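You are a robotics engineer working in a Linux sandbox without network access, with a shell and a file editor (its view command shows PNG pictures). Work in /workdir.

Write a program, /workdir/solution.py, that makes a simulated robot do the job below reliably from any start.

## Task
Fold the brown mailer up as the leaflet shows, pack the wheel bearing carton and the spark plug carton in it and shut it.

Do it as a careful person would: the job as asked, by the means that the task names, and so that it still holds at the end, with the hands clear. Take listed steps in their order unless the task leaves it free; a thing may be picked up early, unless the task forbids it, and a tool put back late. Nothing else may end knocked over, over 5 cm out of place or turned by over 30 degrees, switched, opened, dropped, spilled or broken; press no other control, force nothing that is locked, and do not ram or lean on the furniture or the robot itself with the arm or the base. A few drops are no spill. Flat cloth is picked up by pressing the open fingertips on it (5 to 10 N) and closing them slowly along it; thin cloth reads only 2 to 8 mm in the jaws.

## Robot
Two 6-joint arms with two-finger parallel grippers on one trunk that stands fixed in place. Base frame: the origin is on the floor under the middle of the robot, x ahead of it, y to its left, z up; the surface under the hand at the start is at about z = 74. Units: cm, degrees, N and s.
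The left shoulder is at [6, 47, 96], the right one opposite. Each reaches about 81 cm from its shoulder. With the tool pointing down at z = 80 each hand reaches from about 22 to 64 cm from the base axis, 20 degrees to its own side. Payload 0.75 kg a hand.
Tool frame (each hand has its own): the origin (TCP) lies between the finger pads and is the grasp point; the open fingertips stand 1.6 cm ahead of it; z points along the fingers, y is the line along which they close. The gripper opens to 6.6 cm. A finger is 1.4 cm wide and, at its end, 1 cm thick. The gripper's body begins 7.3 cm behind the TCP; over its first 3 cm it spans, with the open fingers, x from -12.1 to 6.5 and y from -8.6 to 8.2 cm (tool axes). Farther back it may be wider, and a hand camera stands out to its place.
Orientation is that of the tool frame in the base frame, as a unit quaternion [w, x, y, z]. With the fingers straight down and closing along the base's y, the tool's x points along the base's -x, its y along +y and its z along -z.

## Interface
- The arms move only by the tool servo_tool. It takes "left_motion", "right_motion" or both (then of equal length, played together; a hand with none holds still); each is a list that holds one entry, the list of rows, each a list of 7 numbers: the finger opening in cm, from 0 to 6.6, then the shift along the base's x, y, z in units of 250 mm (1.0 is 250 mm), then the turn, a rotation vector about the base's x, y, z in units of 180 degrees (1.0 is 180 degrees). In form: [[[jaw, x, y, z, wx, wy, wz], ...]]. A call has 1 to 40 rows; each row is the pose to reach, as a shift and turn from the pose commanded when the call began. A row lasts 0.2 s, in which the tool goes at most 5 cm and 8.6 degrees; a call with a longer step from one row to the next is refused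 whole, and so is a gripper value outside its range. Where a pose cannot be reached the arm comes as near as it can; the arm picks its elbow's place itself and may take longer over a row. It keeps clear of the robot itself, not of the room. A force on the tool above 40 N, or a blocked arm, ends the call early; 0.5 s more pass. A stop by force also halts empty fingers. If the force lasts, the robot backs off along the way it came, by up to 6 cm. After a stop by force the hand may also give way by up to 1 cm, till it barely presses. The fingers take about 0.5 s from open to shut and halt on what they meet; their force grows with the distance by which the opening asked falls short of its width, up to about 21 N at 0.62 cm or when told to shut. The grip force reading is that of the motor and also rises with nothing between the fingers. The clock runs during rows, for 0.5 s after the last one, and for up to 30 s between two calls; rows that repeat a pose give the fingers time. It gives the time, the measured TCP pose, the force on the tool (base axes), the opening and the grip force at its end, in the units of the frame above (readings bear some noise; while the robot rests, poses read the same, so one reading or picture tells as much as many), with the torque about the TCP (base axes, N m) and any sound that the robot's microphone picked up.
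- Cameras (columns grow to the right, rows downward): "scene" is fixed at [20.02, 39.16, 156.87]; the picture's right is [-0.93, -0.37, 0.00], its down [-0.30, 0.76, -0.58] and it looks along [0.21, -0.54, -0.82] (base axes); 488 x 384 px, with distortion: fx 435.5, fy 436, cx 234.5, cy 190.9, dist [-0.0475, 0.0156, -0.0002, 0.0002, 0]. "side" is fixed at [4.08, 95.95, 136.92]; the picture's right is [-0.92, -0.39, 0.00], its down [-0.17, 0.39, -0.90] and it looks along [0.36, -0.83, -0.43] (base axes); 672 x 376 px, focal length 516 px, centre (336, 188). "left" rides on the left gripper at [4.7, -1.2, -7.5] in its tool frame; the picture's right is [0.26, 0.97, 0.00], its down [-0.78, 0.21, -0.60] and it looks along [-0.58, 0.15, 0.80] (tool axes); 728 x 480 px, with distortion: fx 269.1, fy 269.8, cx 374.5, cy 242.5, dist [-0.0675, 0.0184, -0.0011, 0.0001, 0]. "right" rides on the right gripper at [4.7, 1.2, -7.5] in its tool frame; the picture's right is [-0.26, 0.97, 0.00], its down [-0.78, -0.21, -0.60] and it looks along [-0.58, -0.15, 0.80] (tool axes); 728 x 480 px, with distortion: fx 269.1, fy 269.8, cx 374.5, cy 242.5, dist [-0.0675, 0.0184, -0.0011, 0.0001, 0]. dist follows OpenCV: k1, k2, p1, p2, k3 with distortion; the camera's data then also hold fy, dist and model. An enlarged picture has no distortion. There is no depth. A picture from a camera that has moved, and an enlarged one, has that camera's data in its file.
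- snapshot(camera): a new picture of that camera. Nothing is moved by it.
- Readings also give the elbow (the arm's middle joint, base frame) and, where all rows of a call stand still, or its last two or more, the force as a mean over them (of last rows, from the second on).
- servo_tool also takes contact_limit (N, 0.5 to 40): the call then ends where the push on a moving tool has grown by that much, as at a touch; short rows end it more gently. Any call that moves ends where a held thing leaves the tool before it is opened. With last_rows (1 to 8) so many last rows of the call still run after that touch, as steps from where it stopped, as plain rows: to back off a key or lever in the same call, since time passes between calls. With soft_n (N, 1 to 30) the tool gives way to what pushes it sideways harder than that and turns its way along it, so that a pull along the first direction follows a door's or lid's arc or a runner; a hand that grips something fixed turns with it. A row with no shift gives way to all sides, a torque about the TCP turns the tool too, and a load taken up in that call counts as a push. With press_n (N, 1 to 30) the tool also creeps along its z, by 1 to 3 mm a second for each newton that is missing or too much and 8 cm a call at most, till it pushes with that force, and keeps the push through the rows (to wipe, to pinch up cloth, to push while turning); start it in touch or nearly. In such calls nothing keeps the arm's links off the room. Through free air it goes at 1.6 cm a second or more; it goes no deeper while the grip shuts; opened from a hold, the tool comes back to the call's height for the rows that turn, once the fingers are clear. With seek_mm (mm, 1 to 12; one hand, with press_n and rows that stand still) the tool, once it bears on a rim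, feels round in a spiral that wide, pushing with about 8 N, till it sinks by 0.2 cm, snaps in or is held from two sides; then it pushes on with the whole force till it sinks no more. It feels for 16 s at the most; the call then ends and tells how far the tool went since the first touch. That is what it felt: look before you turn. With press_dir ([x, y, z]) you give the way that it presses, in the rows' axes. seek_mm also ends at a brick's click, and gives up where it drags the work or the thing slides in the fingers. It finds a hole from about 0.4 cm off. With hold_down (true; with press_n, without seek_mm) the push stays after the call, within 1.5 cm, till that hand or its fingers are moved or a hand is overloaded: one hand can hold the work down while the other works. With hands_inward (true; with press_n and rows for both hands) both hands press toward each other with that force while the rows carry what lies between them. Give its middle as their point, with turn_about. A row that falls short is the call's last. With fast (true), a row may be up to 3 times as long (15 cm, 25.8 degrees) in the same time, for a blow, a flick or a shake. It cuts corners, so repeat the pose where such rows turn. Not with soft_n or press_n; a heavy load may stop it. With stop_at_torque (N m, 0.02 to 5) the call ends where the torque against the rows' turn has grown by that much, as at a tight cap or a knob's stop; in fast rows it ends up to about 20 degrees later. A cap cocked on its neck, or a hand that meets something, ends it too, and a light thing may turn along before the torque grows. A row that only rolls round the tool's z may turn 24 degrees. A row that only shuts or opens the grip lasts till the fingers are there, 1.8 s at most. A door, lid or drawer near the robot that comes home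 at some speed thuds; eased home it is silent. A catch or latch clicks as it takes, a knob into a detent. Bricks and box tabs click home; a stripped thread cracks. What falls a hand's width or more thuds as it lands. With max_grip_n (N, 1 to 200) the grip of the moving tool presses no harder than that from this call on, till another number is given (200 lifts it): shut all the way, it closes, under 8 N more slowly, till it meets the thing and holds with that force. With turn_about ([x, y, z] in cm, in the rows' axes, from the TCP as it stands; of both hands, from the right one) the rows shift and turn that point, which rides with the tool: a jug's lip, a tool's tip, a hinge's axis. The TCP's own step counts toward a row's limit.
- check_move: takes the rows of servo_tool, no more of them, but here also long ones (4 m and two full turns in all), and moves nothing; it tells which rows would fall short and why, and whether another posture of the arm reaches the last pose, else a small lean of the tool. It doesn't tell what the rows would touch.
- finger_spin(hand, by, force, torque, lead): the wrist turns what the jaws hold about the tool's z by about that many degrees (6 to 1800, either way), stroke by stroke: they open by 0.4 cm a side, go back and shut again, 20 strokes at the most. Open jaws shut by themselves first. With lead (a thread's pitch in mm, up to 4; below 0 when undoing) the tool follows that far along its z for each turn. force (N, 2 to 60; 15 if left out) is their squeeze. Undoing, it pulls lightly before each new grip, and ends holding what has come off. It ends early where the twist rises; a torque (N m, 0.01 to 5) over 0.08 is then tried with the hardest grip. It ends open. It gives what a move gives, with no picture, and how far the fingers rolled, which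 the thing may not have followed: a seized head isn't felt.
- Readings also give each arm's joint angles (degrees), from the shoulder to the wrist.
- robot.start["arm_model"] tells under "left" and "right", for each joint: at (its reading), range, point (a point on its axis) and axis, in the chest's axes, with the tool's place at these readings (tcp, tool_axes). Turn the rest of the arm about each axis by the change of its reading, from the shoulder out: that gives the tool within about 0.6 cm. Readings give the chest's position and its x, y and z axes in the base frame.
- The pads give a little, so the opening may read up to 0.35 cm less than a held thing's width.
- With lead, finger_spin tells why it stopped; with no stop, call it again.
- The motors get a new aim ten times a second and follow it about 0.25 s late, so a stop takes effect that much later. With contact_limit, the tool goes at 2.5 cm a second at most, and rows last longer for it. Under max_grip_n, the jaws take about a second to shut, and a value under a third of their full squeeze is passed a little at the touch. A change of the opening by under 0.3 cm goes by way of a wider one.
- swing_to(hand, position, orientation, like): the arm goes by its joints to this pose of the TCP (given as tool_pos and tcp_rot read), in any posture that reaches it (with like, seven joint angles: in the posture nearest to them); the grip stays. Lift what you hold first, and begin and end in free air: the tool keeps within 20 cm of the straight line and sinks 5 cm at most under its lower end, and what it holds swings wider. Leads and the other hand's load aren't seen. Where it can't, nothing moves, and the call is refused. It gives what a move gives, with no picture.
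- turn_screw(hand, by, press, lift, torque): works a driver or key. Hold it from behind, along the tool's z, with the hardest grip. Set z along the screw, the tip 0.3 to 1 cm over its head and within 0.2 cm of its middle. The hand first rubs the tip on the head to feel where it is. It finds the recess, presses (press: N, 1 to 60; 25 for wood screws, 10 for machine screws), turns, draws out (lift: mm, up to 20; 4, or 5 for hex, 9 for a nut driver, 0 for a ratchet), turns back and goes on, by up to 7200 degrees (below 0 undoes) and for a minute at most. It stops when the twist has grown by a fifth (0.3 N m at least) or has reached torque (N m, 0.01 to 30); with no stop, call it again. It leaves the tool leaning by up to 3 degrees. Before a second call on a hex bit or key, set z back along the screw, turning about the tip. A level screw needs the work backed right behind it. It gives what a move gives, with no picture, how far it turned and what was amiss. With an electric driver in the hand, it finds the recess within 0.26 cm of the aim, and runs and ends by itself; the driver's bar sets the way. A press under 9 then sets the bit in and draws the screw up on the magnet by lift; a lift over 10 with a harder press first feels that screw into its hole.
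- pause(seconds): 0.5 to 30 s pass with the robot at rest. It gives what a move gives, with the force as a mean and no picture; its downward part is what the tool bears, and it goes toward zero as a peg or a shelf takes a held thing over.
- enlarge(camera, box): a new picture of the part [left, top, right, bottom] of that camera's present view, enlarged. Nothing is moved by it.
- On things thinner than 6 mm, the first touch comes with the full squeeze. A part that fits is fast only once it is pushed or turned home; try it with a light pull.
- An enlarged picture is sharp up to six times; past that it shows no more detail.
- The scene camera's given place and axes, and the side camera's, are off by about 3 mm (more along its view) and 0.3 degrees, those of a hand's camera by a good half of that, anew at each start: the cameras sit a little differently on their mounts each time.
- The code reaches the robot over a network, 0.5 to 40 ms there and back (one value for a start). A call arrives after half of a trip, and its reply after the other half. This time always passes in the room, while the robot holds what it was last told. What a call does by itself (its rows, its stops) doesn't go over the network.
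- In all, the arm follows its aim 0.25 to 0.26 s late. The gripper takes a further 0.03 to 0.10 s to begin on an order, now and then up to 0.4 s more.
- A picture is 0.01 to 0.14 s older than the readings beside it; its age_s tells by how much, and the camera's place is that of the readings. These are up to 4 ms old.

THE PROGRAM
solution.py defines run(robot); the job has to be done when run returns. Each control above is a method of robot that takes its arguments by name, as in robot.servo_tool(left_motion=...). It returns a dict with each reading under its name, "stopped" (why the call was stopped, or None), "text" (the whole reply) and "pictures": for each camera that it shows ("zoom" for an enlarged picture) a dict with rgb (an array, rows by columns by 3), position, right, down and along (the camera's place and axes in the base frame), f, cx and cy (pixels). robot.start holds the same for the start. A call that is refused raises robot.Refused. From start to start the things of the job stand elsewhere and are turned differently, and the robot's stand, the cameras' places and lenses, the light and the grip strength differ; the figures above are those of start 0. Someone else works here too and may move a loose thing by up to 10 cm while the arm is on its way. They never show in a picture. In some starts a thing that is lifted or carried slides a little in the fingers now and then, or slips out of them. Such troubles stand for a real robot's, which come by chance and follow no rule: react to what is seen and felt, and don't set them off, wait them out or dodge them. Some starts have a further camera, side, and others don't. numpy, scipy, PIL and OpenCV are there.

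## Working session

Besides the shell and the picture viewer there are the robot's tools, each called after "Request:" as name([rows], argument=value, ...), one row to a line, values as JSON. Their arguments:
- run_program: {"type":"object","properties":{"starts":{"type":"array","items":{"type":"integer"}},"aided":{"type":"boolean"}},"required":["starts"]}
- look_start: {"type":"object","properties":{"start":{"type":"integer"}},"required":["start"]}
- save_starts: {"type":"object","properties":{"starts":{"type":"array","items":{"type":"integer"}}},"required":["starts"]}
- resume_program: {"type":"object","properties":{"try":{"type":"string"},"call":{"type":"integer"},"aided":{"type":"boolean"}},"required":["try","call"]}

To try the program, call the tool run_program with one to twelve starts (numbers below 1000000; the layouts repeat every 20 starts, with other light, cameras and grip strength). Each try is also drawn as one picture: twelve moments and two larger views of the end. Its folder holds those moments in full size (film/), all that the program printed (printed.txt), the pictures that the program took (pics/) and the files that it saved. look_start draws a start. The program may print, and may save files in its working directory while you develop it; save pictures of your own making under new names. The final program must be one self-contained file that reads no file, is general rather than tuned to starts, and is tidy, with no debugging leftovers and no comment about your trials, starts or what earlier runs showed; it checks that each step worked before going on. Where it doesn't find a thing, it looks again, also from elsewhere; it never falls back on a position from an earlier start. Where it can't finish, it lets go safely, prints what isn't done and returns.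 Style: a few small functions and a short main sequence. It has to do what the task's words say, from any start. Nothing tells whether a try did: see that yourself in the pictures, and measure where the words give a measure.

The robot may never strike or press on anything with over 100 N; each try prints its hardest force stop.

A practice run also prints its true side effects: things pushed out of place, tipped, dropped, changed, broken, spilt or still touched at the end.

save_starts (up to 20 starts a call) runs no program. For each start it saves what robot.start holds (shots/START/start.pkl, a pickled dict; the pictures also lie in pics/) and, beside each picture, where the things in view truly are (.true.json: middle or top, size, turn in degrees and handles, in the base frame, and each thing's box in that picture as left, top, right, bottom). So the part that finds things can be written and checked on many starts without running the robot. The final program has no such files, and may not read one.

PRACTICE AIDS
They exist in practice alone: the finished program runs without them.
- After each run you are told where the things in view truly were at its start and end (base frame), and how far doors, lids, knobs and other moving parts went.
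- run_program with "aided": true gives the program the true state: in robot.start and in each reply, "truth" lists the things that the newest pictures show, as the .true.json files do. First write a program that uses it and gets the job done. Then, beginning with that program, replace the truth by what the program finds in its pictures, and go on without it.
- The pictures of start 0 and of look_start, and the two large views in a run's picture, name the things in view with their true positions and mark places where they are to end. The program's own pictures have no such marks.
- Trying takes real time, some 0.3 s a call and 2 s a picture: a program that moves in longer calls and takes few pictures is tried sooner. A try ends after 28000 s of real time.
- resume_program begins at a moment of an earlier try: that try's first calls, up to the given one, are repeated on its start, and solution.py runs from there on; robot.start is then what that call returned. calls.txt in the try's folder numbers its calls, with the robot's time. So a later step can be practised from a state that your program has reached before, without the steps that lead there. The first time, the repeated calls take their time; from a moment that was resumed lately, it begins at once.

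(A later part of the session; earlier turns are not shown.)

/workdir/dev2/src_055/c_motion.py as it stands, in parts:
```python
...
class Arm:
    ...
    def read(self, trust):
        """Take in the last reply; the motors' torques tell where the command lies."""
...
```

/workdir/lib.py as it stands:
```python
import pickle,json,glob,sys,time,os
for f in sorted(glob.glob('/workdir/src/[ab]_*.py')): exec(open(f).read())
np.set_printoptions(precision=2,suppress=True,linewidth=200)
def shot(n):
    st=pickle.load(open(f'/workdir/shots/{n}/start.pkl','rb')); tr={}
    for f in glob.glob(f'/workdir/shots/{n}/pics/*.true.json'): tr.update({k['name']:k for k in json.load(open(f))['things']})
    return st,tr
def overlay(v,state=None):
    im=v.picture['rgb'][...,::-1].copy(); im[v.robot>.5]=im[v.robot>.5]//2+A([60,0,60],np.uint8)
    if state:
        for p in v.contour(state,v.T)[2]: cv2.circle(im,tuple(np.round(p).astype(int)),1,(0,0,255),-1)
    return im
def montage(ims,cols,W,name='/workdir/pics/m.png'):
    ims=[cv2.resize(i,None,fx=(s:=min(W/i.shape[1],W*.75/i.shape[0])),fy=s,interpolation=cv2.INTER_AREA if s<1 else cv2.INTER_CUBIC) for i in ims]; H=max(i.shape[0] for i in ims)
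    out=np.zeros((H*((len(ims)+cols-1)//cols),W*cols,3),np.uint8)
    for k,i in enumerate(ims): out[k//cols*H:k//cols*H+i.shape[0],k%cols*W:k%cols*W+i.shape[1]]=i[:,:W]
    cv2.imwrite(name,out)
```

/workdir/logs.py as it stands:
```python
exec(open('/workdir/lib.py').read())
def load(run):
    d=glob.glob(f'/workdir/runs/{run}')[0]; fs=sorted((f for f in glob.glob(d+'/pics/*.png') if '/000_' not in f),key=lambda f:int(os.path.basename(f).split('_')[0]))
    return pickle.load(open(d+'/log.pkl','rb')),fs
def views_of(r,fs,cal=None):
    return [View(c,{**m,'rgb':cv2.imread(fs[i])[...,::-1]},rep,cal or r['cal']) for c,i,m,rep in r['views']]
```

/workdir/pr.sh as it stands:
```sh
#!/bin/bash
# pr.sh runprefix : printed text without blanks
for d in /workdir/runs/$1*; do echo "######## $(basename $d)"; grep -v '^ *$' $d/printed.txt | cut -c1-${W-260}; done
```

Request:
run_program(starts=[73,79,62,75], aided=true)

```text
start 73: the program ran to its end; ended at 1230 s after 583 calls; force stops 2, the hardest at 40 N; side effects: mailer front is still touched; picture: runs/060_start73/film.png
truly, at the start (base frame, cm): brown mailer middle [36.0, 2.7, 74.1], turned -107.0 degrees; wheel bearing carton middle [29.5, -20.9, 74.8], turned -135.0 degrees; brown mailer inside top [36.3, 2.6, 74.2], turned -107.0 degrees; spark plug carton middle [46.1, -25.8, 75.0], turned 113.0 degrees; brown mailer front wall middle [28.8, 4.9, 74.1], turned to 0.0 degrees (shut 90.0, open 0.0); brown mailer right front ear middle [25.9, -5.1, 74.1], turned to -0.0 degrees (shut 90.0, open 0.0); brown mailer left front ear middle [31.9, 14.7, 74.1], turned to -0.0 degrees (shut 90.0, open 0.0); brown mailer right outer wall middle [32.6, -8.4, 74.1], turned to -0.0 degrees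 (shut 90.0, open 0.0); brown mailer back wall middle [43.2, 0.5, 74.1], turned to -0.0 degrees (shut 90.0, open 0.0); brown mailer right wall top middle [31.7, -11.4, 74.1], turned to -0.0 degrees (shut 90.0, open 0.0); brown mailer left outer wall middle [39.3, 13.7, 74.1], turned to -0.0 degrees (shut 90.0, open 0.0); brown mailer right back ear middle [40.0, -9.3, 74.1], turned to 0.0 degrees (shut 90.0, open 0.0); brown mailer right inner wall middle [30.8, -14.4, 74.1], turned to -0.0 degrees (shut 90.0, open 0.0); brown mailer left wall top middle [40.2, 16.8, 74.1], turned to -0.0 degrees (shut 90.0, open 0.0); brown mailer left back ear middle [46.0, 10.4, 74.1], turned to 0.0 degrees (shut 90.0, open 0.0); brown mailer left inner wall middle [41.1, 19.8, 74.1], turned to -0.0 degrees (shut 90.0, open 0.0)
truly, at the end (base frame, cm): brown mailer middle [38.1, 0.6, 74.1], turned -90.0 degrees; wheel bearing carton middle [28.0, -27.2, 74.8], turned 179.0 degrees; brown mailer inside top [38.5, 0.6, 74.2], turned -90.0 degrees; spark plug carton middle [46.9, -27.5, 75.0], turned 0.0 degrees; brown mailer left front ear middle [35.2, 9.0, 77.0], turned to 89.3 degrees (shut 90.0, open 0.0); brown mailer left wall top middle [38.1, 9.0, 80.0], turned to 94.3 degrees (shut 90.0, open 0.0); brown mailer left inner wall middle [38.1, 8.7, 77.1], turned to 84.9 degrees (shut 90.0, open 0.0); brown mailer left outer wall middle [38.1, 9.2, 77.1], turned to 89.5 degrees (shut 90.0, open 0.0); brown mailer front wall middle [33.3, 0.6, 77.0], turned to 85.9 degrees (shut 90.0, open 0.0); brown mailer left back ear middle [40.9, 9.0, 77.0], turned to 89.3 degrees (shut 90.0, open 0.0); brown mailer back wall middle [42.9, 0.6, 77.1], turned to 85.7 degrees (shut 90.0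, open 0.0); brown mailer left lid wing middle [43.3, 10.6, 84.5], turned to 0.3 degrees (shut 90.0, open 0.0); brown mailer lid middle [43.4, 0.6, 84.5], turned to 1.2 degrees (shut 90.0, open 0.0); brown mailer right front ear middle [35.3, -7.8, 77.0], turned to 89.3 degrees (shut 90.0, open 0.0); brown mailer right inner wall middle [38.1, -7.5, 77.1], turned to 88.5 degrees (shut 90.0, open 0.0); brown mailer right wall top middle [38.1, -7.8, 80.0], turned to 90.8 degrees (shut 90.0, open 0.0)
truly, parts that move: brown mailer front wall turns from 90 (shut) to 0 (open) degrees: 0 at the start, 0 to 142.3 on the way, 85.9 at the end; brown mailer right front ear turns from 90 (shut) to 0 (open) degrees: -0 at the start, -5.9 to 140.5 on the way, 89.3 at the end; brown mailer left front ear turns from 90 (shut) to 0 (open) degrees: -0 at the start, -4.8 to 169.3 on the way, 89.3 at the end; brown mailer right outer wall turns from 90 (shut) to 0 (open) degrees: -0 at the start, -1.6 to 90.2 on the way, 89.5 at the end; brown mailer back wall turns from 90 (shut) to 0 (open) degrees: -0 at the start, -0.6 to 152.9 on the way, 85.7 at the end; brown mailer right wall top turns from 90 (shut) to 0 (open) degrees: -0 at the start, -0.3 to 102 on the way, 90.8 at the end; brown mailer left outer wall turns from 90 (shut) to 0 (open) degrees: -0 at the start, -1.5 to 107.1 on the way, 89.5 at the end; brown mailer right back ear turns from 90 (shut) to 0 (open) degrees: 0 at the start, -13.4 to 135.9 on the way, 89.3 at the end
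=92 x=38.1 
  look a95 t1230 [l0.7/1N/j0.2] Ltop=90 Linn=90 Lbe=95 
The mailer is packed and shut.

start 79: the program ran to its end; ended at 1524 s after 721 calls; force stops 7, the hardest at 53 N; side effects: none; picture: runs/060_start79/film.png
truly, at the start (base frame, cm): brown mailer middle [31.6, 7.1, 74.1], turned -100.0 degrees; wheel bearing carton middle [42.5, -21.5, 74.8], turned -89.0 degrees; brown mailer inside top [32.0, 7.0, 74.2], turned -100.0 degrees; spark plug carton middle [28.3, -24.4, 75.0], turned 108.0 degrees; brown mailer back wall middle [39.1, 5.7, 74.1], turned to -0.0 degrees (shut 90.0, open 0.0); brown mailer left outer wall middle [33.6, 18.4, 74.1], turned to -0.0 degrees (shut 90.0, open 0.0); brown mailer left back ear middle [40.7, 15.9, 74.1], turned to 0.0 degrees (shut 90.0, open 0.0); brown mailer front wall middle [24.2, 8.4, 74.1], turned to 0.0 degrees (shut 90.0, open 0.0); brown mailer left front ear middle [26.2, 18.5, 74.1], turned to -0.0 degrees (shut 90.0, open 0.0); brown mailer left wall top middle [34.2, 21.6, 74.1], turned to -0.0 degrees (shut 90.0, open 0.0); brown mailer lid middle [46.4, 4.4, 74.1], turned to -0.0 degrees (shut 90.0, open 0.0); brown mailer left inner wall middle [34.7, 24.6, 74.1], turned to -0.0 degrees (shut 90.0, open 0.0); brown mailer right outer wall middle [29.6, -4.3, 74.1], turned to -0.0 degrees (shut 90.0, open 0.0); brown mailer right back ear middle [37.1, -4.4, 74.1], turned to 0.0 degrees (shut 90.0, open 0.0); brown mailer left lid wing middle [48.1, 14.2, 74.1], turned to 0.0 degrees (shut 90.0, open 0.0); brown mailer right front ear middle [22.6, -1.8, 74.1], turned to -0.0 degrees (shut 90.0, open 0.0)
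truly, at the end (base frame, cm): brown mailer middle [37.5, -3.8, 74.1], turned -91.0 degrees; wheel bearing carton middle [54.1, -27.1, 74.8], turned -91.0 degrees; brown mailer inside top [37.9, -3.8, 74.2], turned -91.0 degrees; spark plug carton middle [28.5, -26.8, 75.0], turned 0.0 degrees; brown mailer right lid wing middle [41.6, -13.8, 84.5], turned to 2.2 degrees (shut 90.0, open 0.0); brown mailer tuck flap middle [41.6, -3.9, 91.6], turned to -0.0 degrees (shut 90.0, open 0.0); brown mailer left inner wall middle [37.8, 7.3, 81.8], turned to 1.5 degrees (shut 90.0, open 0.0); brown mailer left lid wing middle [42.1, 6.0, 84.5], turned to 0.3 degrees (shut 90.0, open 0.0); brown mailer right front ear middle [34.1, -13.2, 77.0], turned to 56.5 degrees (shut 90.0, open 0.0); brown mailer lid middle [41.9, -3.9, 84.5], turned to 1.4 degrees (shut 90.0, open 0.0); brown mailer left wall top middle [37.8, 8.4, 78.9], turned to 58.5 degrees (shut 90.0, open 0.0); brown mailer right back ear middle [40.0, -12.5, 76.8], turned to 81.5 degrees (shut 90.0, open 0.0); brown mailer right inner wall middle [37.2, -21.6, 74.2], turned to 0.1 degrees (shut 90.0, open 0.0); brown mailer right wall top middle [37.2, -18.5, 74.1], turned to 0.0 degrees (shut 90.0, open 0.0); brown mailer right outer wall middle [37.3, -15.3, 74.1], turned to 0.4 degrees (shut 90.0, open 0.0); brown mailer left outer wall middle [37.8, 6.6, 76.4], turned to 51.1 degrees (shut 90.0, open 0.0)
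truly, parts that move: brown mailer back wall turns from 90 (shut) to 0 (open) degrees: -0 at the start, -0.5 to 152.9 on the way, 90.8 at the end; brown mailer left outer wall turns from 90 (shut) to 0 (open) degrees: -0 at the start, -1.2 to 90.9 on the way, 51.1 at the end; brown mailer left back ear turns from 90 (shut) to 0 (open) degrees: 0 at the start, -27.7 to 141.6 on the way, 87.4 at the end; brown mailer front wall turns from 90 (shut) to 0 (open) degrees: 0 at the start, 0 to 141.6 on the way, 84.6 at the end; brown mailer left front ear turns from 90 (shut) to 0 (open) degrees: -0 at the start, -4 to 145.8 on the way, 87.1 at the end; brown mailer left wall top turns from 90 (shut) to 0 (open) degrees: -0 at the start, -0 to 102.4 on the way, 58.5 at the end; brown mailer lid turns from 90 (shut) to 0 (open) degrees: -0 at the start, -1.9 to 6.8 on the way, 1.4 at the end; brown mailer left inner wall turns from 90 (shut) to 0 (open) degrees: -0 at the start, -4.6 to 7.6 on the way, 1.5 at the end
, pack wheel bearing carton, pack spark plug carton, fold tuck -1, fold wing -1, fold wing 1, shut

start 62: the program ran to its end; ended at 2368 s after 1138 calls; force stops 5, the hardest at 47 N; side effects: none; picture: runs/060_start62/film.png
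truly, at the start (base frame, cm): brown mailer middle [34.9, 1.5, 74.1], turned -85.0 degrees; wheel bearing carton middle [33.3, -32.8, 74.8], turned 107.0 degrees; brown mailer inside top [35.3, 1.5, 74.2], turned -85.0 degrees; spark plug carton middle [30.7, -24.1, 75.0], turned -122.0 degrees; brown mailer left outer wall middle [33.8, 13.0, 74.1], turned to -0.0 degrees (shut 90.0, open 0.0); brown mailer front wall middle [27.4, 0.8, 74.1], turned to 0.0 degrees (shut 90.0, open 0.0); brown mailer back wall middle [42.4, 2.1, 74.1], turned to -0.0 degrees (shut 90.0, open 0.0); brown mailer left front ear middle [26.6, 11.1, 74.1], turned to -0.0 degrees (shut 90.0, open 0.0); brown mailer left back ear middle [41.3, 12.4, 74.1], turned to 0.0 degrees (shut 90.0, open 0.0); brown mailer left wall top middle [33.6, 16.1, 74.1], turned to -0.0 degrees (shut 90.0, open 0.0); brown mailer left inner wall middle [33.3, 19.2, 74.1], turned to -0.0 degrees (shut 90.0, open 0.0); brown mailer lid middle [49.8, 2.8, 74.1], turned to -0.0 degrees (shut 90.0, open 0.0); brown mailer left lid wing middle [49.0, 12.7, 74.1], turned to 0.0 degrees (shut 90.0, open 0.0); brown mailer right outer wall middle [36.0, -10.0, 74.1], turned to -0.0 degrees (shut 90.0, open 0.0); brown mailer right front ear middle [28.5, -9.5, 74.1], turned to -0.0 degrees (shut 90.0, open 0.0); brown mailer right back ear middle [43.2, -8.2, 74.1], turned to 0.0 degrees (shut 90.0, open 0.0)
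truly, at the end (base frame, cm): brown mailer middle [37.0, 1.0, 74.1], turned -91.0 degrees; wheel bearing carton middle [53.9, -27.0, 74.8], turned 90.0 degrees; brown mailer inside top [37.4, 1.0, 74.2], turned -91.0 degrees; spark plug carton middle [28.5, -26.9, 75.0], turned -180.0 degrees; brown mailer left lid wing middle [41.6, 10.8, 84.5], turned to 0.2 degrees (shut 90.0, open 0.0); brown mailer right lid wing middle [40.9, -9.0, 84.5], turned to 9.8 degrees (shut 90.0, open 0.0); brown mailer right inner wall middle [36.7, -15.6, 77.2], turned to 0.2 degrees (shut 90.0, open 0.0); brown mailer left wall top middle [37.1, 9.3, 80.0], turned to 92.6 degrees (shut 90.0, open 0.0); brown mailer tuck flap middle [41.3, 0.9, 91.6], turned to -0.3 degrees (shut 90.0, open 0.0); brown mailer left outer wall middle [37.1, 9.6, 77.1], turned to 89.6 degrees (shut 90.0, open 0.0); brown mailer left front ear middle [34.4, 9.4, 76.9], turned to 89.4 degrees (shut 90.0, open 0.0); brown mailer right wall top middle [36.8, -13.7, 74.7], turned to 48.2 degrees (shut 90.0, open 0.0); brown mailer left inner wall middle [37.1, 9.1, 77.1], turned to 86.7 degrees (shut 90.0, open 0.0); brown mailer right front ear middle [33.8, -8.4, 76.9], turned to 58.0 degrees (shut 90.0, open 0.0); brown mailer left back ear middle [39.7, 9.3, 76.8], turned to 89.4 degrees (shut 90.0, open 0.0); brown mailer right back ear middle [39.5, -7.9, 76.8], turned to 76.3 degrees (shut 90.0, open 0.0)
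truly, parts that move: brown mailer left outer wall turns from 90 (shut) to 0 (open) degrees: -0 at the start, -1.5 to 90.8 on the way, 89.6 at the end; brown mailer front wall turns from 90 (shut) to 0 (open) degrees: 0 at the start, 0 to 142.6 on the way, 88 at the end; brown mailer back wall turns from 90 (shut) to 0 (open) degrees: -0 at the start, -0.6 to 152.9 on the way, 90.8 at the end; brown mailer left front ear turns from 90 (shut) to 0 (open) degrees: -0 at the start, -5.3 to 157.6 on the way, 89.4 at the end; brown mailer left back ear turns from 90 (shut) to 0 (open) degrees: 0 at the start, -27.6 to 139.6 on the way, 89.4 at the end; brown mailer left wall top turns from 90 (shut) to 0 (open) degrees: -0 at the start, -0.2 to 102.6 on the way, 92.6 at the end; brown mailer left inner wall turns from 90 (shut) to 0 (open) degrees: -0 at the start, -6.7 to 108.1 on the way, 86.7 at the end; brown mailer lid turns from 90 (shut) to 0 (open) degrees: -0 at the start, -2 to 11.4 on the way, 0 at the end
, pack wheel bearing carton, pack spark plug carton, fold tuck -1, fold wing -1, fold wing 1, shut

start 75: the program ran to its end; ended at 1456 s after 698 calls; force stops 7, the hardest at 49 N; side effects: mailer front is still touched; picture: runs/060_start75/film.png
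truly, at the start (base frame, cm): brown mailer middle [36.1, -6.1, 74.1], turned -117.0 degrees; wheel bearing carton middle [37.3, -27.7, 74.8], turned -66.0 degrees; brown mailer inside top [36.5, -6.3, 74.2], turned -117.0 degrees; spark plug carton middle [24.8, -29.2, 75.0], turned 75.0 degrees; brown mailer front wall middle [29.4, -2.7, 74.1], turned to 0.0 degrees (shut 90.0, open 0.0); brown mailer left front ear middle [34.2, 6.5, 74.1], turned to -0.0 degrees (shut 90.0, open 0.0); brown mailer right front ear middle [24.9, -12.0, 74.1], turned to -0.0 degrees (shut 90.0, open 0.0); brown mailer left outer wall middle [41.4, 4.2, 74.1], turned to -0.0 degrees (shut 90.0, open 0.0); brown mailer right inner wall middle [28.1, -22.0, 74.1], turned to -0.0 degrees (shut 90.0, open 0.0); brown mailer right outer wall middle [30.9, -16.4, 74.1], turned to -0.0 degrees (shut 90.0, open 0.0); brown mailer left wall top middle [42.8, 7.1, 74.1], turned to -0.0 degrees (shut 90.0, open 0.0); brown mailer back wall middle [42.9, -9.5, 74.1], turned to -0.0 degrees (shut 90.0, open 0.0); brown mailer right wall top middle [29.5, -19.2, 74.1], turned to -0.0 degrees (shut 90.0, open 0.0); brown mailer right back ear middle [38.0, -18.6, 74.1], turned to 0.0 degrees (shut 90.0, open 0.0); brown mailer right lid wing middle [45.0, -21.7, 74.1], turned to 0.0 degrees (shut 90.0, open 0.0); brown mailer left back ear middle [47.4, -0.2, 74.1], turned to 0.0 degrees (shut 90.0, open 0.0)
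truly, at the end (base frame, cm): brown mailer middle [37.7, 0.7, 74.1], turned -89.0 degrees; wheel bearing carton middle [54.1, -27.9, 74.8], turned -92.0 degrees; brown mailer inside top [38.1, 0.7, 74.2], turned -89.0 degrees; spark plug carton middle [46.2, -27.4, 75.0], turned 0.0 degrees; brown mailer left front ear middle [34.8, 9.0, 77.0], turned to 89.3 degrees (shut 90.0, open 0.0); brown mailer left wall top middle [37.6, 9.1, 80.0], turned to 93.7 degrees (shut 90.0, open 0.0); brown mailer left inner wall middle [37.6, 8.8, 77.1], turned to 85.6 degrees (shut 90.0, open 0.0); brown mailer left outer wall middle [37.6, 9.3, 77.1], turned to 89.5 degrees (shut 90.0, open 0.0); brown mailer front wall middle [33.0, 0.6, 77.0], turned to 86.4 degrees (shut 90.0, open 0.0); brown mailer left back ear middle [40.6, 9.1, 77.1], turned to 89.3 degrees (shut 90.0, open 0.0); brown mailer back wall middle [42.7, 0.8, 77.0], turned to 83.0 degrees (shut 90.0, open 0.0); brown mailer left lid wing middle [43.5, 10.7, 84.4], turned to 0.8 degrees (shut 90.0, open 0.0); brown mailer lid middle [43.7, 0.8, 84.4], turned to -1.3 degrees (shut 90.0, open 0.0); brown mailer right front ear middle [35.1, -7.7, 77.0], turned to 89.3 degrees (shut 90.0, open 0.0); brown mailer right inner wall middle [37.9, -7.4, 77.1], turned to 88.3 degrees (shut 90.0, open 0.0); brown mailer right wall top middle [37.9, -7.7, 80.0], turned to 91.0 degrees (shut 90.0, open 0.0)
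truly, parts that move: brown mailer front wall turns from 90 (shut) to 0 (open) degrees: 0 at the start, 0 to 142.4 on the way, 86.4 at the end; brown mailer left front ear turns from 90 (shut) to 0 (open) degrees: -0 at the start, -5 to 148.8 on the way, 89.3 at the end; brown mailer right front ear turns from 90 (shut) to 0 (open) degrees: -0 at the start, -5.9 to 145.2 on the way, 89.3 at the end; brown mailer left outer wall turns from 90 (shut) to 0 (open) degrees: -0 at the start, -1.5 to 91 on the way, 89.5 at the end; brown mailer right inner wall turns from 90 (shut) to 0 (open) degrees: -0 at the start, -0.1 to 108 on the way, 88.3 at the end; brown mailer right outer wall turns from 90 (shut) to 0 (open) degrees: -0 at the start, -1 to 90.6 on the way, 89.5 at the end; brown mailer left wall top turns from 90 (shut) to 0 (open) degrees: -0 at the start, -0.2 to 103.1 on the way, 93.7 at the end; brown mailer back wall turns from 90 (shut) to 0 (open) degrees: -0 at the start, -0.5 to 149.7 on the way, 83 at the end
ook a96 t1456 [l0.6/1N/j0.1] back=82 Ltop=102 Rinn=90 x=38.1 y=1.2 
The mailer is packed and shut.
```

```bash
cd /workdir; cat > /tmp/a.py <<'E'
exec(open('/workdir/logs.py').read())
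import sys
for d in sorted(glob.glob('/workdir/runs/'+sys.argv[1]+'*')):
    log=pickle.load(open(d+'/log.pkl','rb')); print('##',d[-2:]); steps={}
    for r in log:
        if 'true' in r and r['step'][:6] in('fold_e','raise_','roll_s') and r['step'][-2]!='[':
            side='left' if '[-1' in r['step'] else 'right'; t=r['true']
            s='%s%d/%d'%('.'+r['tag'][:3] if r['kind']=='peek' else '',t[side+' front ear'],t[side+' back ear'])+('' if 'ear' in r['step'] else ':%d,%d'%(t[side+' outer'],t[side+' top']))
            L=steps.setdefault(r['step'],[])
            if (not L or L[-1]!=s) and (r['kind']=='look' or r['tag']=='ear'): L.append(s)
    for k,v in steps.items(): print(' ',k,' '.join(v)[:330])
E
python3 /tmp/a.py 060; for d in runs/060_*; do echo "## $d"; grep -E '^[A-Za-z]' $d/printed.txt | cut -c1-90|head -12; done;  W=150 ./pr.sh 060_start79 | sed -n '/===== 1 /,/===== 3/p'
```

```text
## 62
  fold_ear[1, 1] -1/1 .ear-1/141 -1/86
  fold_ear[1, -1] .ear121/86 72/86
  fold_ear[-1, 1] -1/-13 -1/-14 .ear-1/139 -1/83
  fold_ear[-1, -1] .ear109/83 67/82
  raise_side[-1] 67/82:2,42 67/90:2,44 67/82:2,42 67/82:2,41 .ear139/82:1,44 84/82:2,41 84/82:6,41 84/91:6,45 84/82:6,42 .ear142/82:4,40 85/82:5,40 85/82:12,48 85/92:12,53 85/82:12,47 .ear157/82:7,66 94/82:12,31 94/82:17,48 89/93:17,54 94/82:17,46 .ear111/82:16,56 94/82:16,32 94/82:30,46 89/94:30,53 94/82:29,42 94/82:30,42 .ear118/82:30,52 94/82
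  roll_side[-1] 94/86:34,41 87/94:50,55 88/86:53,42 88/85:52,42 88/88:52,42 87/94:51,58 91/86:53,46 91/86:52,46 91/88:52,47 87/94:51,59 90/87:49,49 90/88:49,49 89/94:88,93
  raise_side[1] 71/85:0,0 71/99:4,-1 71/85:3,-1 72/85:34,-1
  roll_side[1] 72/85:34,-1 58/80:0,9 58/80:6,45 58/80:6,7 58/80:7,6 58/80:92,90 58/80:7,46 58/99:7,-27 58/80:7,-27 58/80:8,-28 58/76:92,90 58/76:8,46 58/100:8,-32 58/76:8,-32 58/76:8,-33 58/76:92,90 58/76:8,45 58/76:8,-35 58/76:8,-36 58/76:91,90 58/76:8,45 58/100:8,-32 58/76:9,-33 58/76:10,-33 58/76:7,-3
## 73
  fold_ear[1, 1] -1/-13 .ear-1/135 -1/80
  fold_ear[1, -1] .ear113/80 69/80
  fold_ear[-1, 1] -1/-13 .ear-1/138 -1/81
  fold_ear[-1, -1] .ear105/81 65/81
  raise_side[-1] 64/81:0,41 64/90:1,42 64/81:0,40 64/81:1,40 .ear145/81:0,42 88/81:1,40 88/81:27,42 89/90:27,42 88/81:28,43 88/81:27,43 .ear119/81:25,49 88/80:14,42 88/81:37,43
  roll_side[-1] 88/81:30,42 100/90:58,89 89/95:58,56 100/95:59,-22 100/81:59,-21 100/84:57,-18 89/95:89,94
  raise_side[1] 58/79:0,0 58/89:0,-1 58/79:1,0 .ear137/79:0,0 83/79:1,0 83/81:46,-1
  roll_side[1] 83/81:44,-2 89/89:88,90
## 75
  fold_ear[1, 1] -1/-9 .ear-1/144 -1/87
  fold_ear[1, -1] .ear121/87 73/87
  fold_ear[-1, 1] -1/-9 .ear-1/138 -1/82
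  fold_ear[-1, -1] .ear111/82 68/82
  raise_side[-1] 68/82:8,26 68/90:4,42 68/82:4,28 68/82:4,27 .ear147/82:1,42 88/82:4,27 88/82:23,45 89/90:23,45 88/82:23,43 .ear118/82:20,53 88/82:19,42 88/82:34,42
  roll_side[-1] 88/82:27,43 89/90:50,57 88/83:66,41 88/83:65,41 88/86:65,41 89/90:50,58 88/85:60,47 88/85:59,47 88/86:59,47 89/90:51,59 88/85:53,57 88/84:52,57 88/86:52,57 89/90:51,60 88/85:51,58 88/84:50,58 88/86:49,58 89/90:93,94
  raise_side[1] 59/86:0,0 59/93:3,-8 59/86:3,-8 .ear144/86:0,0 86/86:3,-8 86/87:49,-7
  roll_side[1] 86/87:47,-7 89/92:89,91
## 79
  fold_ear[1, 1] -1/-12 -1/-11 .ear-1/136 -1/82
  fold_ear[1, -1] .ear111/82 67/82
  fold_ear[-1, 1] -1/-13 .ear-1/139 -1/84
  fold_ear[-1, -1] .ear118/84 72/84
  raise_side[-1] 72/84:9,37 72/91:7,45 72/84:7,39 72/84:7,38 .ear145/84:5,39 87/84:5,37 87/84:20,37 87/96:19,49 87/84:19,47 .ear101/84:14,53 87/84:7,47 87/84:30,48 89/97:29,49 87/84:29,53 .ear114/84:30,49 87/83:23,53 87/83:36,53
  roll_side[-1] 87/84:33,53 89/97:45,54 87/84:43,56 87/87:42,56 90/97:48,54 87/86:49,58 87/85:49,58 87/88:49,58 90/97:50,55 87/87:54,57 87/86:53,57 87/88:53,57 90/97:50,56 87/87:52,59 87/86:52,59 87/88:50,59 90/97:51,58 87/87:56,58 87/86:55,58 87/87:55,58
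## runs/060_start62
raise side -1: the left outer crease stands at 2 degrees
raise side -1: the left outer crease stands at 7 degrees
raise side -1: the left outer crease stands at 12 degrees
raise side -1: the left outer crease stands at 17 degrees
raise side -1: the left outer crease stands at 30 degrees
roll side -1: stopped in row 12 (left hand): the force on the tool passed its limit at 40 
roll side -1: stopped in row 13 (left hand): the force on the tool passed its limit at 40 
roll side -1: stopped in row 3 (left hand): the force on the tool passed its limit at 47 N
roll side 1: the right outer crease stands at -1 degrees
roll side 1: the tab has not clicked home
roll side 1: the tab has not clicked home
roll side 1: the tab has not clicked home
## runs/060_start73
raise side -1: the left outer crease stands at 1 degrees
raise side -1: the left outer crease stands at 29 degrees
roll side -1: the left outer crease stands at 61 degrees
The mailer is packed and shut.
## runs/060_start75
raise side -1: the left outer crease stands at 8 degrees
raise side -1: the left outer crease stands at 24 degrees
roll side -1: stopped in row 13 (left hand): the force on the tool passed its limit at 40 
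roll side -1: stopped in row 3 (left hand): the force on the tool passed its limit at 49 N
roll side -1: stopped in row 12 (left hand): the force on the tool passed its limit at 40 
roll side -1: stopped in row 13 (left hand): the force on the tool passed its limit at 40 
The mailer is packed and shut.
## runs/060_start79
raise side -1: the left outer crease stands at 9 degrees
raise side -1: the left outer crease stands at 20 degrees
raise side -1: the left outer crease stands at 30 degrees
roll side -1: stopped in row 3 (left hand): the force on the tool passed its limit at 42 N
roll side -1: stopped in row 2 (left hand): the force on the tool passed its limit at 53 N
roll side -1: stopped in row 1 (left hand): the force on the tool passed its limit at 44 N
roll side -1: stopped in row 1 (left hand): the force on the tool passed its limit at 42 N
roll side -1: stopped in row 11 (left hand): the force on the tool passed its limit at 40 
roll side -1: stopped in row 2 (left hand): the force on the tool passed its limit at 49 N
Not done: roll side -1, raise side 1, roll side 1, pack wheel bearing carton, pack spark p
===== 1 set_aside['wheel bearing carton'] call 34 t55
  cartons wheel [ 43.  -21.6] e0.2,2 s0.75   spark [ 28.8 -24.6] e0.1,0 s0.71  
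  cartons wheel [ 43.  -21.6] e0.2,1 s1.21   spark none [28.3, -24.4, 75.0]
  # gripped wheel bearing carton 4.2
  cartons wheel [ 54.6 -27.2] e0.1,1 s1.08   spark [ 28.8 -24.6] e0.1,0 s0.72  
===== 2 set_aside['spark plug carton'] call 53 t86
  cartons wheel [ 54.5 -27.2] e0.1,1 s1.08   spark [ 28.7 -24.6] e0.1,0 s0.71  
  cartons wheel none [54.1, -27.1, 74.8] spark [ 28.7 -24.5] e0.1,2 s0.96  
  # gripped spark plug carton 2.08
  cartons wheel [ 54.6 -27.2] e0.2,3 s1.08   spark [ 29.1 -26.9] e0.2,1 s0.84  
===== 3 align[0.8] call 72 t113
```

```bash
cd /workdir; ls; wc -l src/*.py; cat mk.sh; grep -n '#dev' src/*.py
```

```text
__pycache__
d.sh
dev
dev2
dry.py
ed.py
geo.py
lib.py
logs.py
mk.sh
mont.py
odd.sh
p.sh
pics
plot.py
pr.sh
q.sh
r.sh
rect.py
runs
shots
solution.py
src
start0
t.py
top.py
top2.py
  218 src/a_geometry.py
  377 src/b_vision.py
  194 src/c_motion.py
   61 src/d_things.py
  653 src/e_steps.py
   62 src/f_main.py
 1565 total
#!/bin/bash
# [X="aided extra"] mk.sh [run mark]
cd /workdir; (cat src/*.py dev2/hooks.py; for f in ${X-aided}; do cat dev2/$f.py; done
if [ -n "$1" ]; then echo "D.RESUME='$(base64 -w0 $(ls -d runs/$1*)/mark$2.pkl)'"; python3 -c "
import pickle,sys;print('call',pickle.load(open('$(ls -d runs/$1*)/mark$2.pkl','rb'))['calls'],file=sys.stderr)"; fi) > solution.py; python3 -m py_compile solution.py
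src/e_steps.py:22:    report('survey', seen, agreement, box.state['x'], box.state['y'], box.state['yaw'], cell.cal)  #dev
src/e_steps.py:79:            report('gripped', name, arm.opening)  #dev
src/e_steps.py:144:    peek('placed')  #dev
src/e_steps.py:208:        report('heights', cell.left.height, cell.right.height)  #dev
src/e_steps.py:299:    peek('pinched', False)  #dev
src/e_steps.py:302:    peek('top')  #dev
src/e_steps.py:343:    peek('both')  #dev
src/e_steps.py:346:    peek('pressed')  #dev
src/e_steps.py:425:    peek('ear')  #dev
src/e_steps.py:475:        peek('pushed')  #dev
src/e_steps.py:478:        peek('released')  #dev
src/e_steps.py:500:        peek(f'down {force}')  #dev
src/e_steps.py:515:        peek('top pressed')  #dev
src/e_steps.py:545:        peek('before')  #dev
src/e_steps.py:590:    peek('squeezed')  #dev
src/e_steps.py:629:        peek(str(ways[-1]))  #dev
src/e_steps.py:631:    peek('83')  #dev
src/e_steps.py:646:    peek('pressed')  #dev
```

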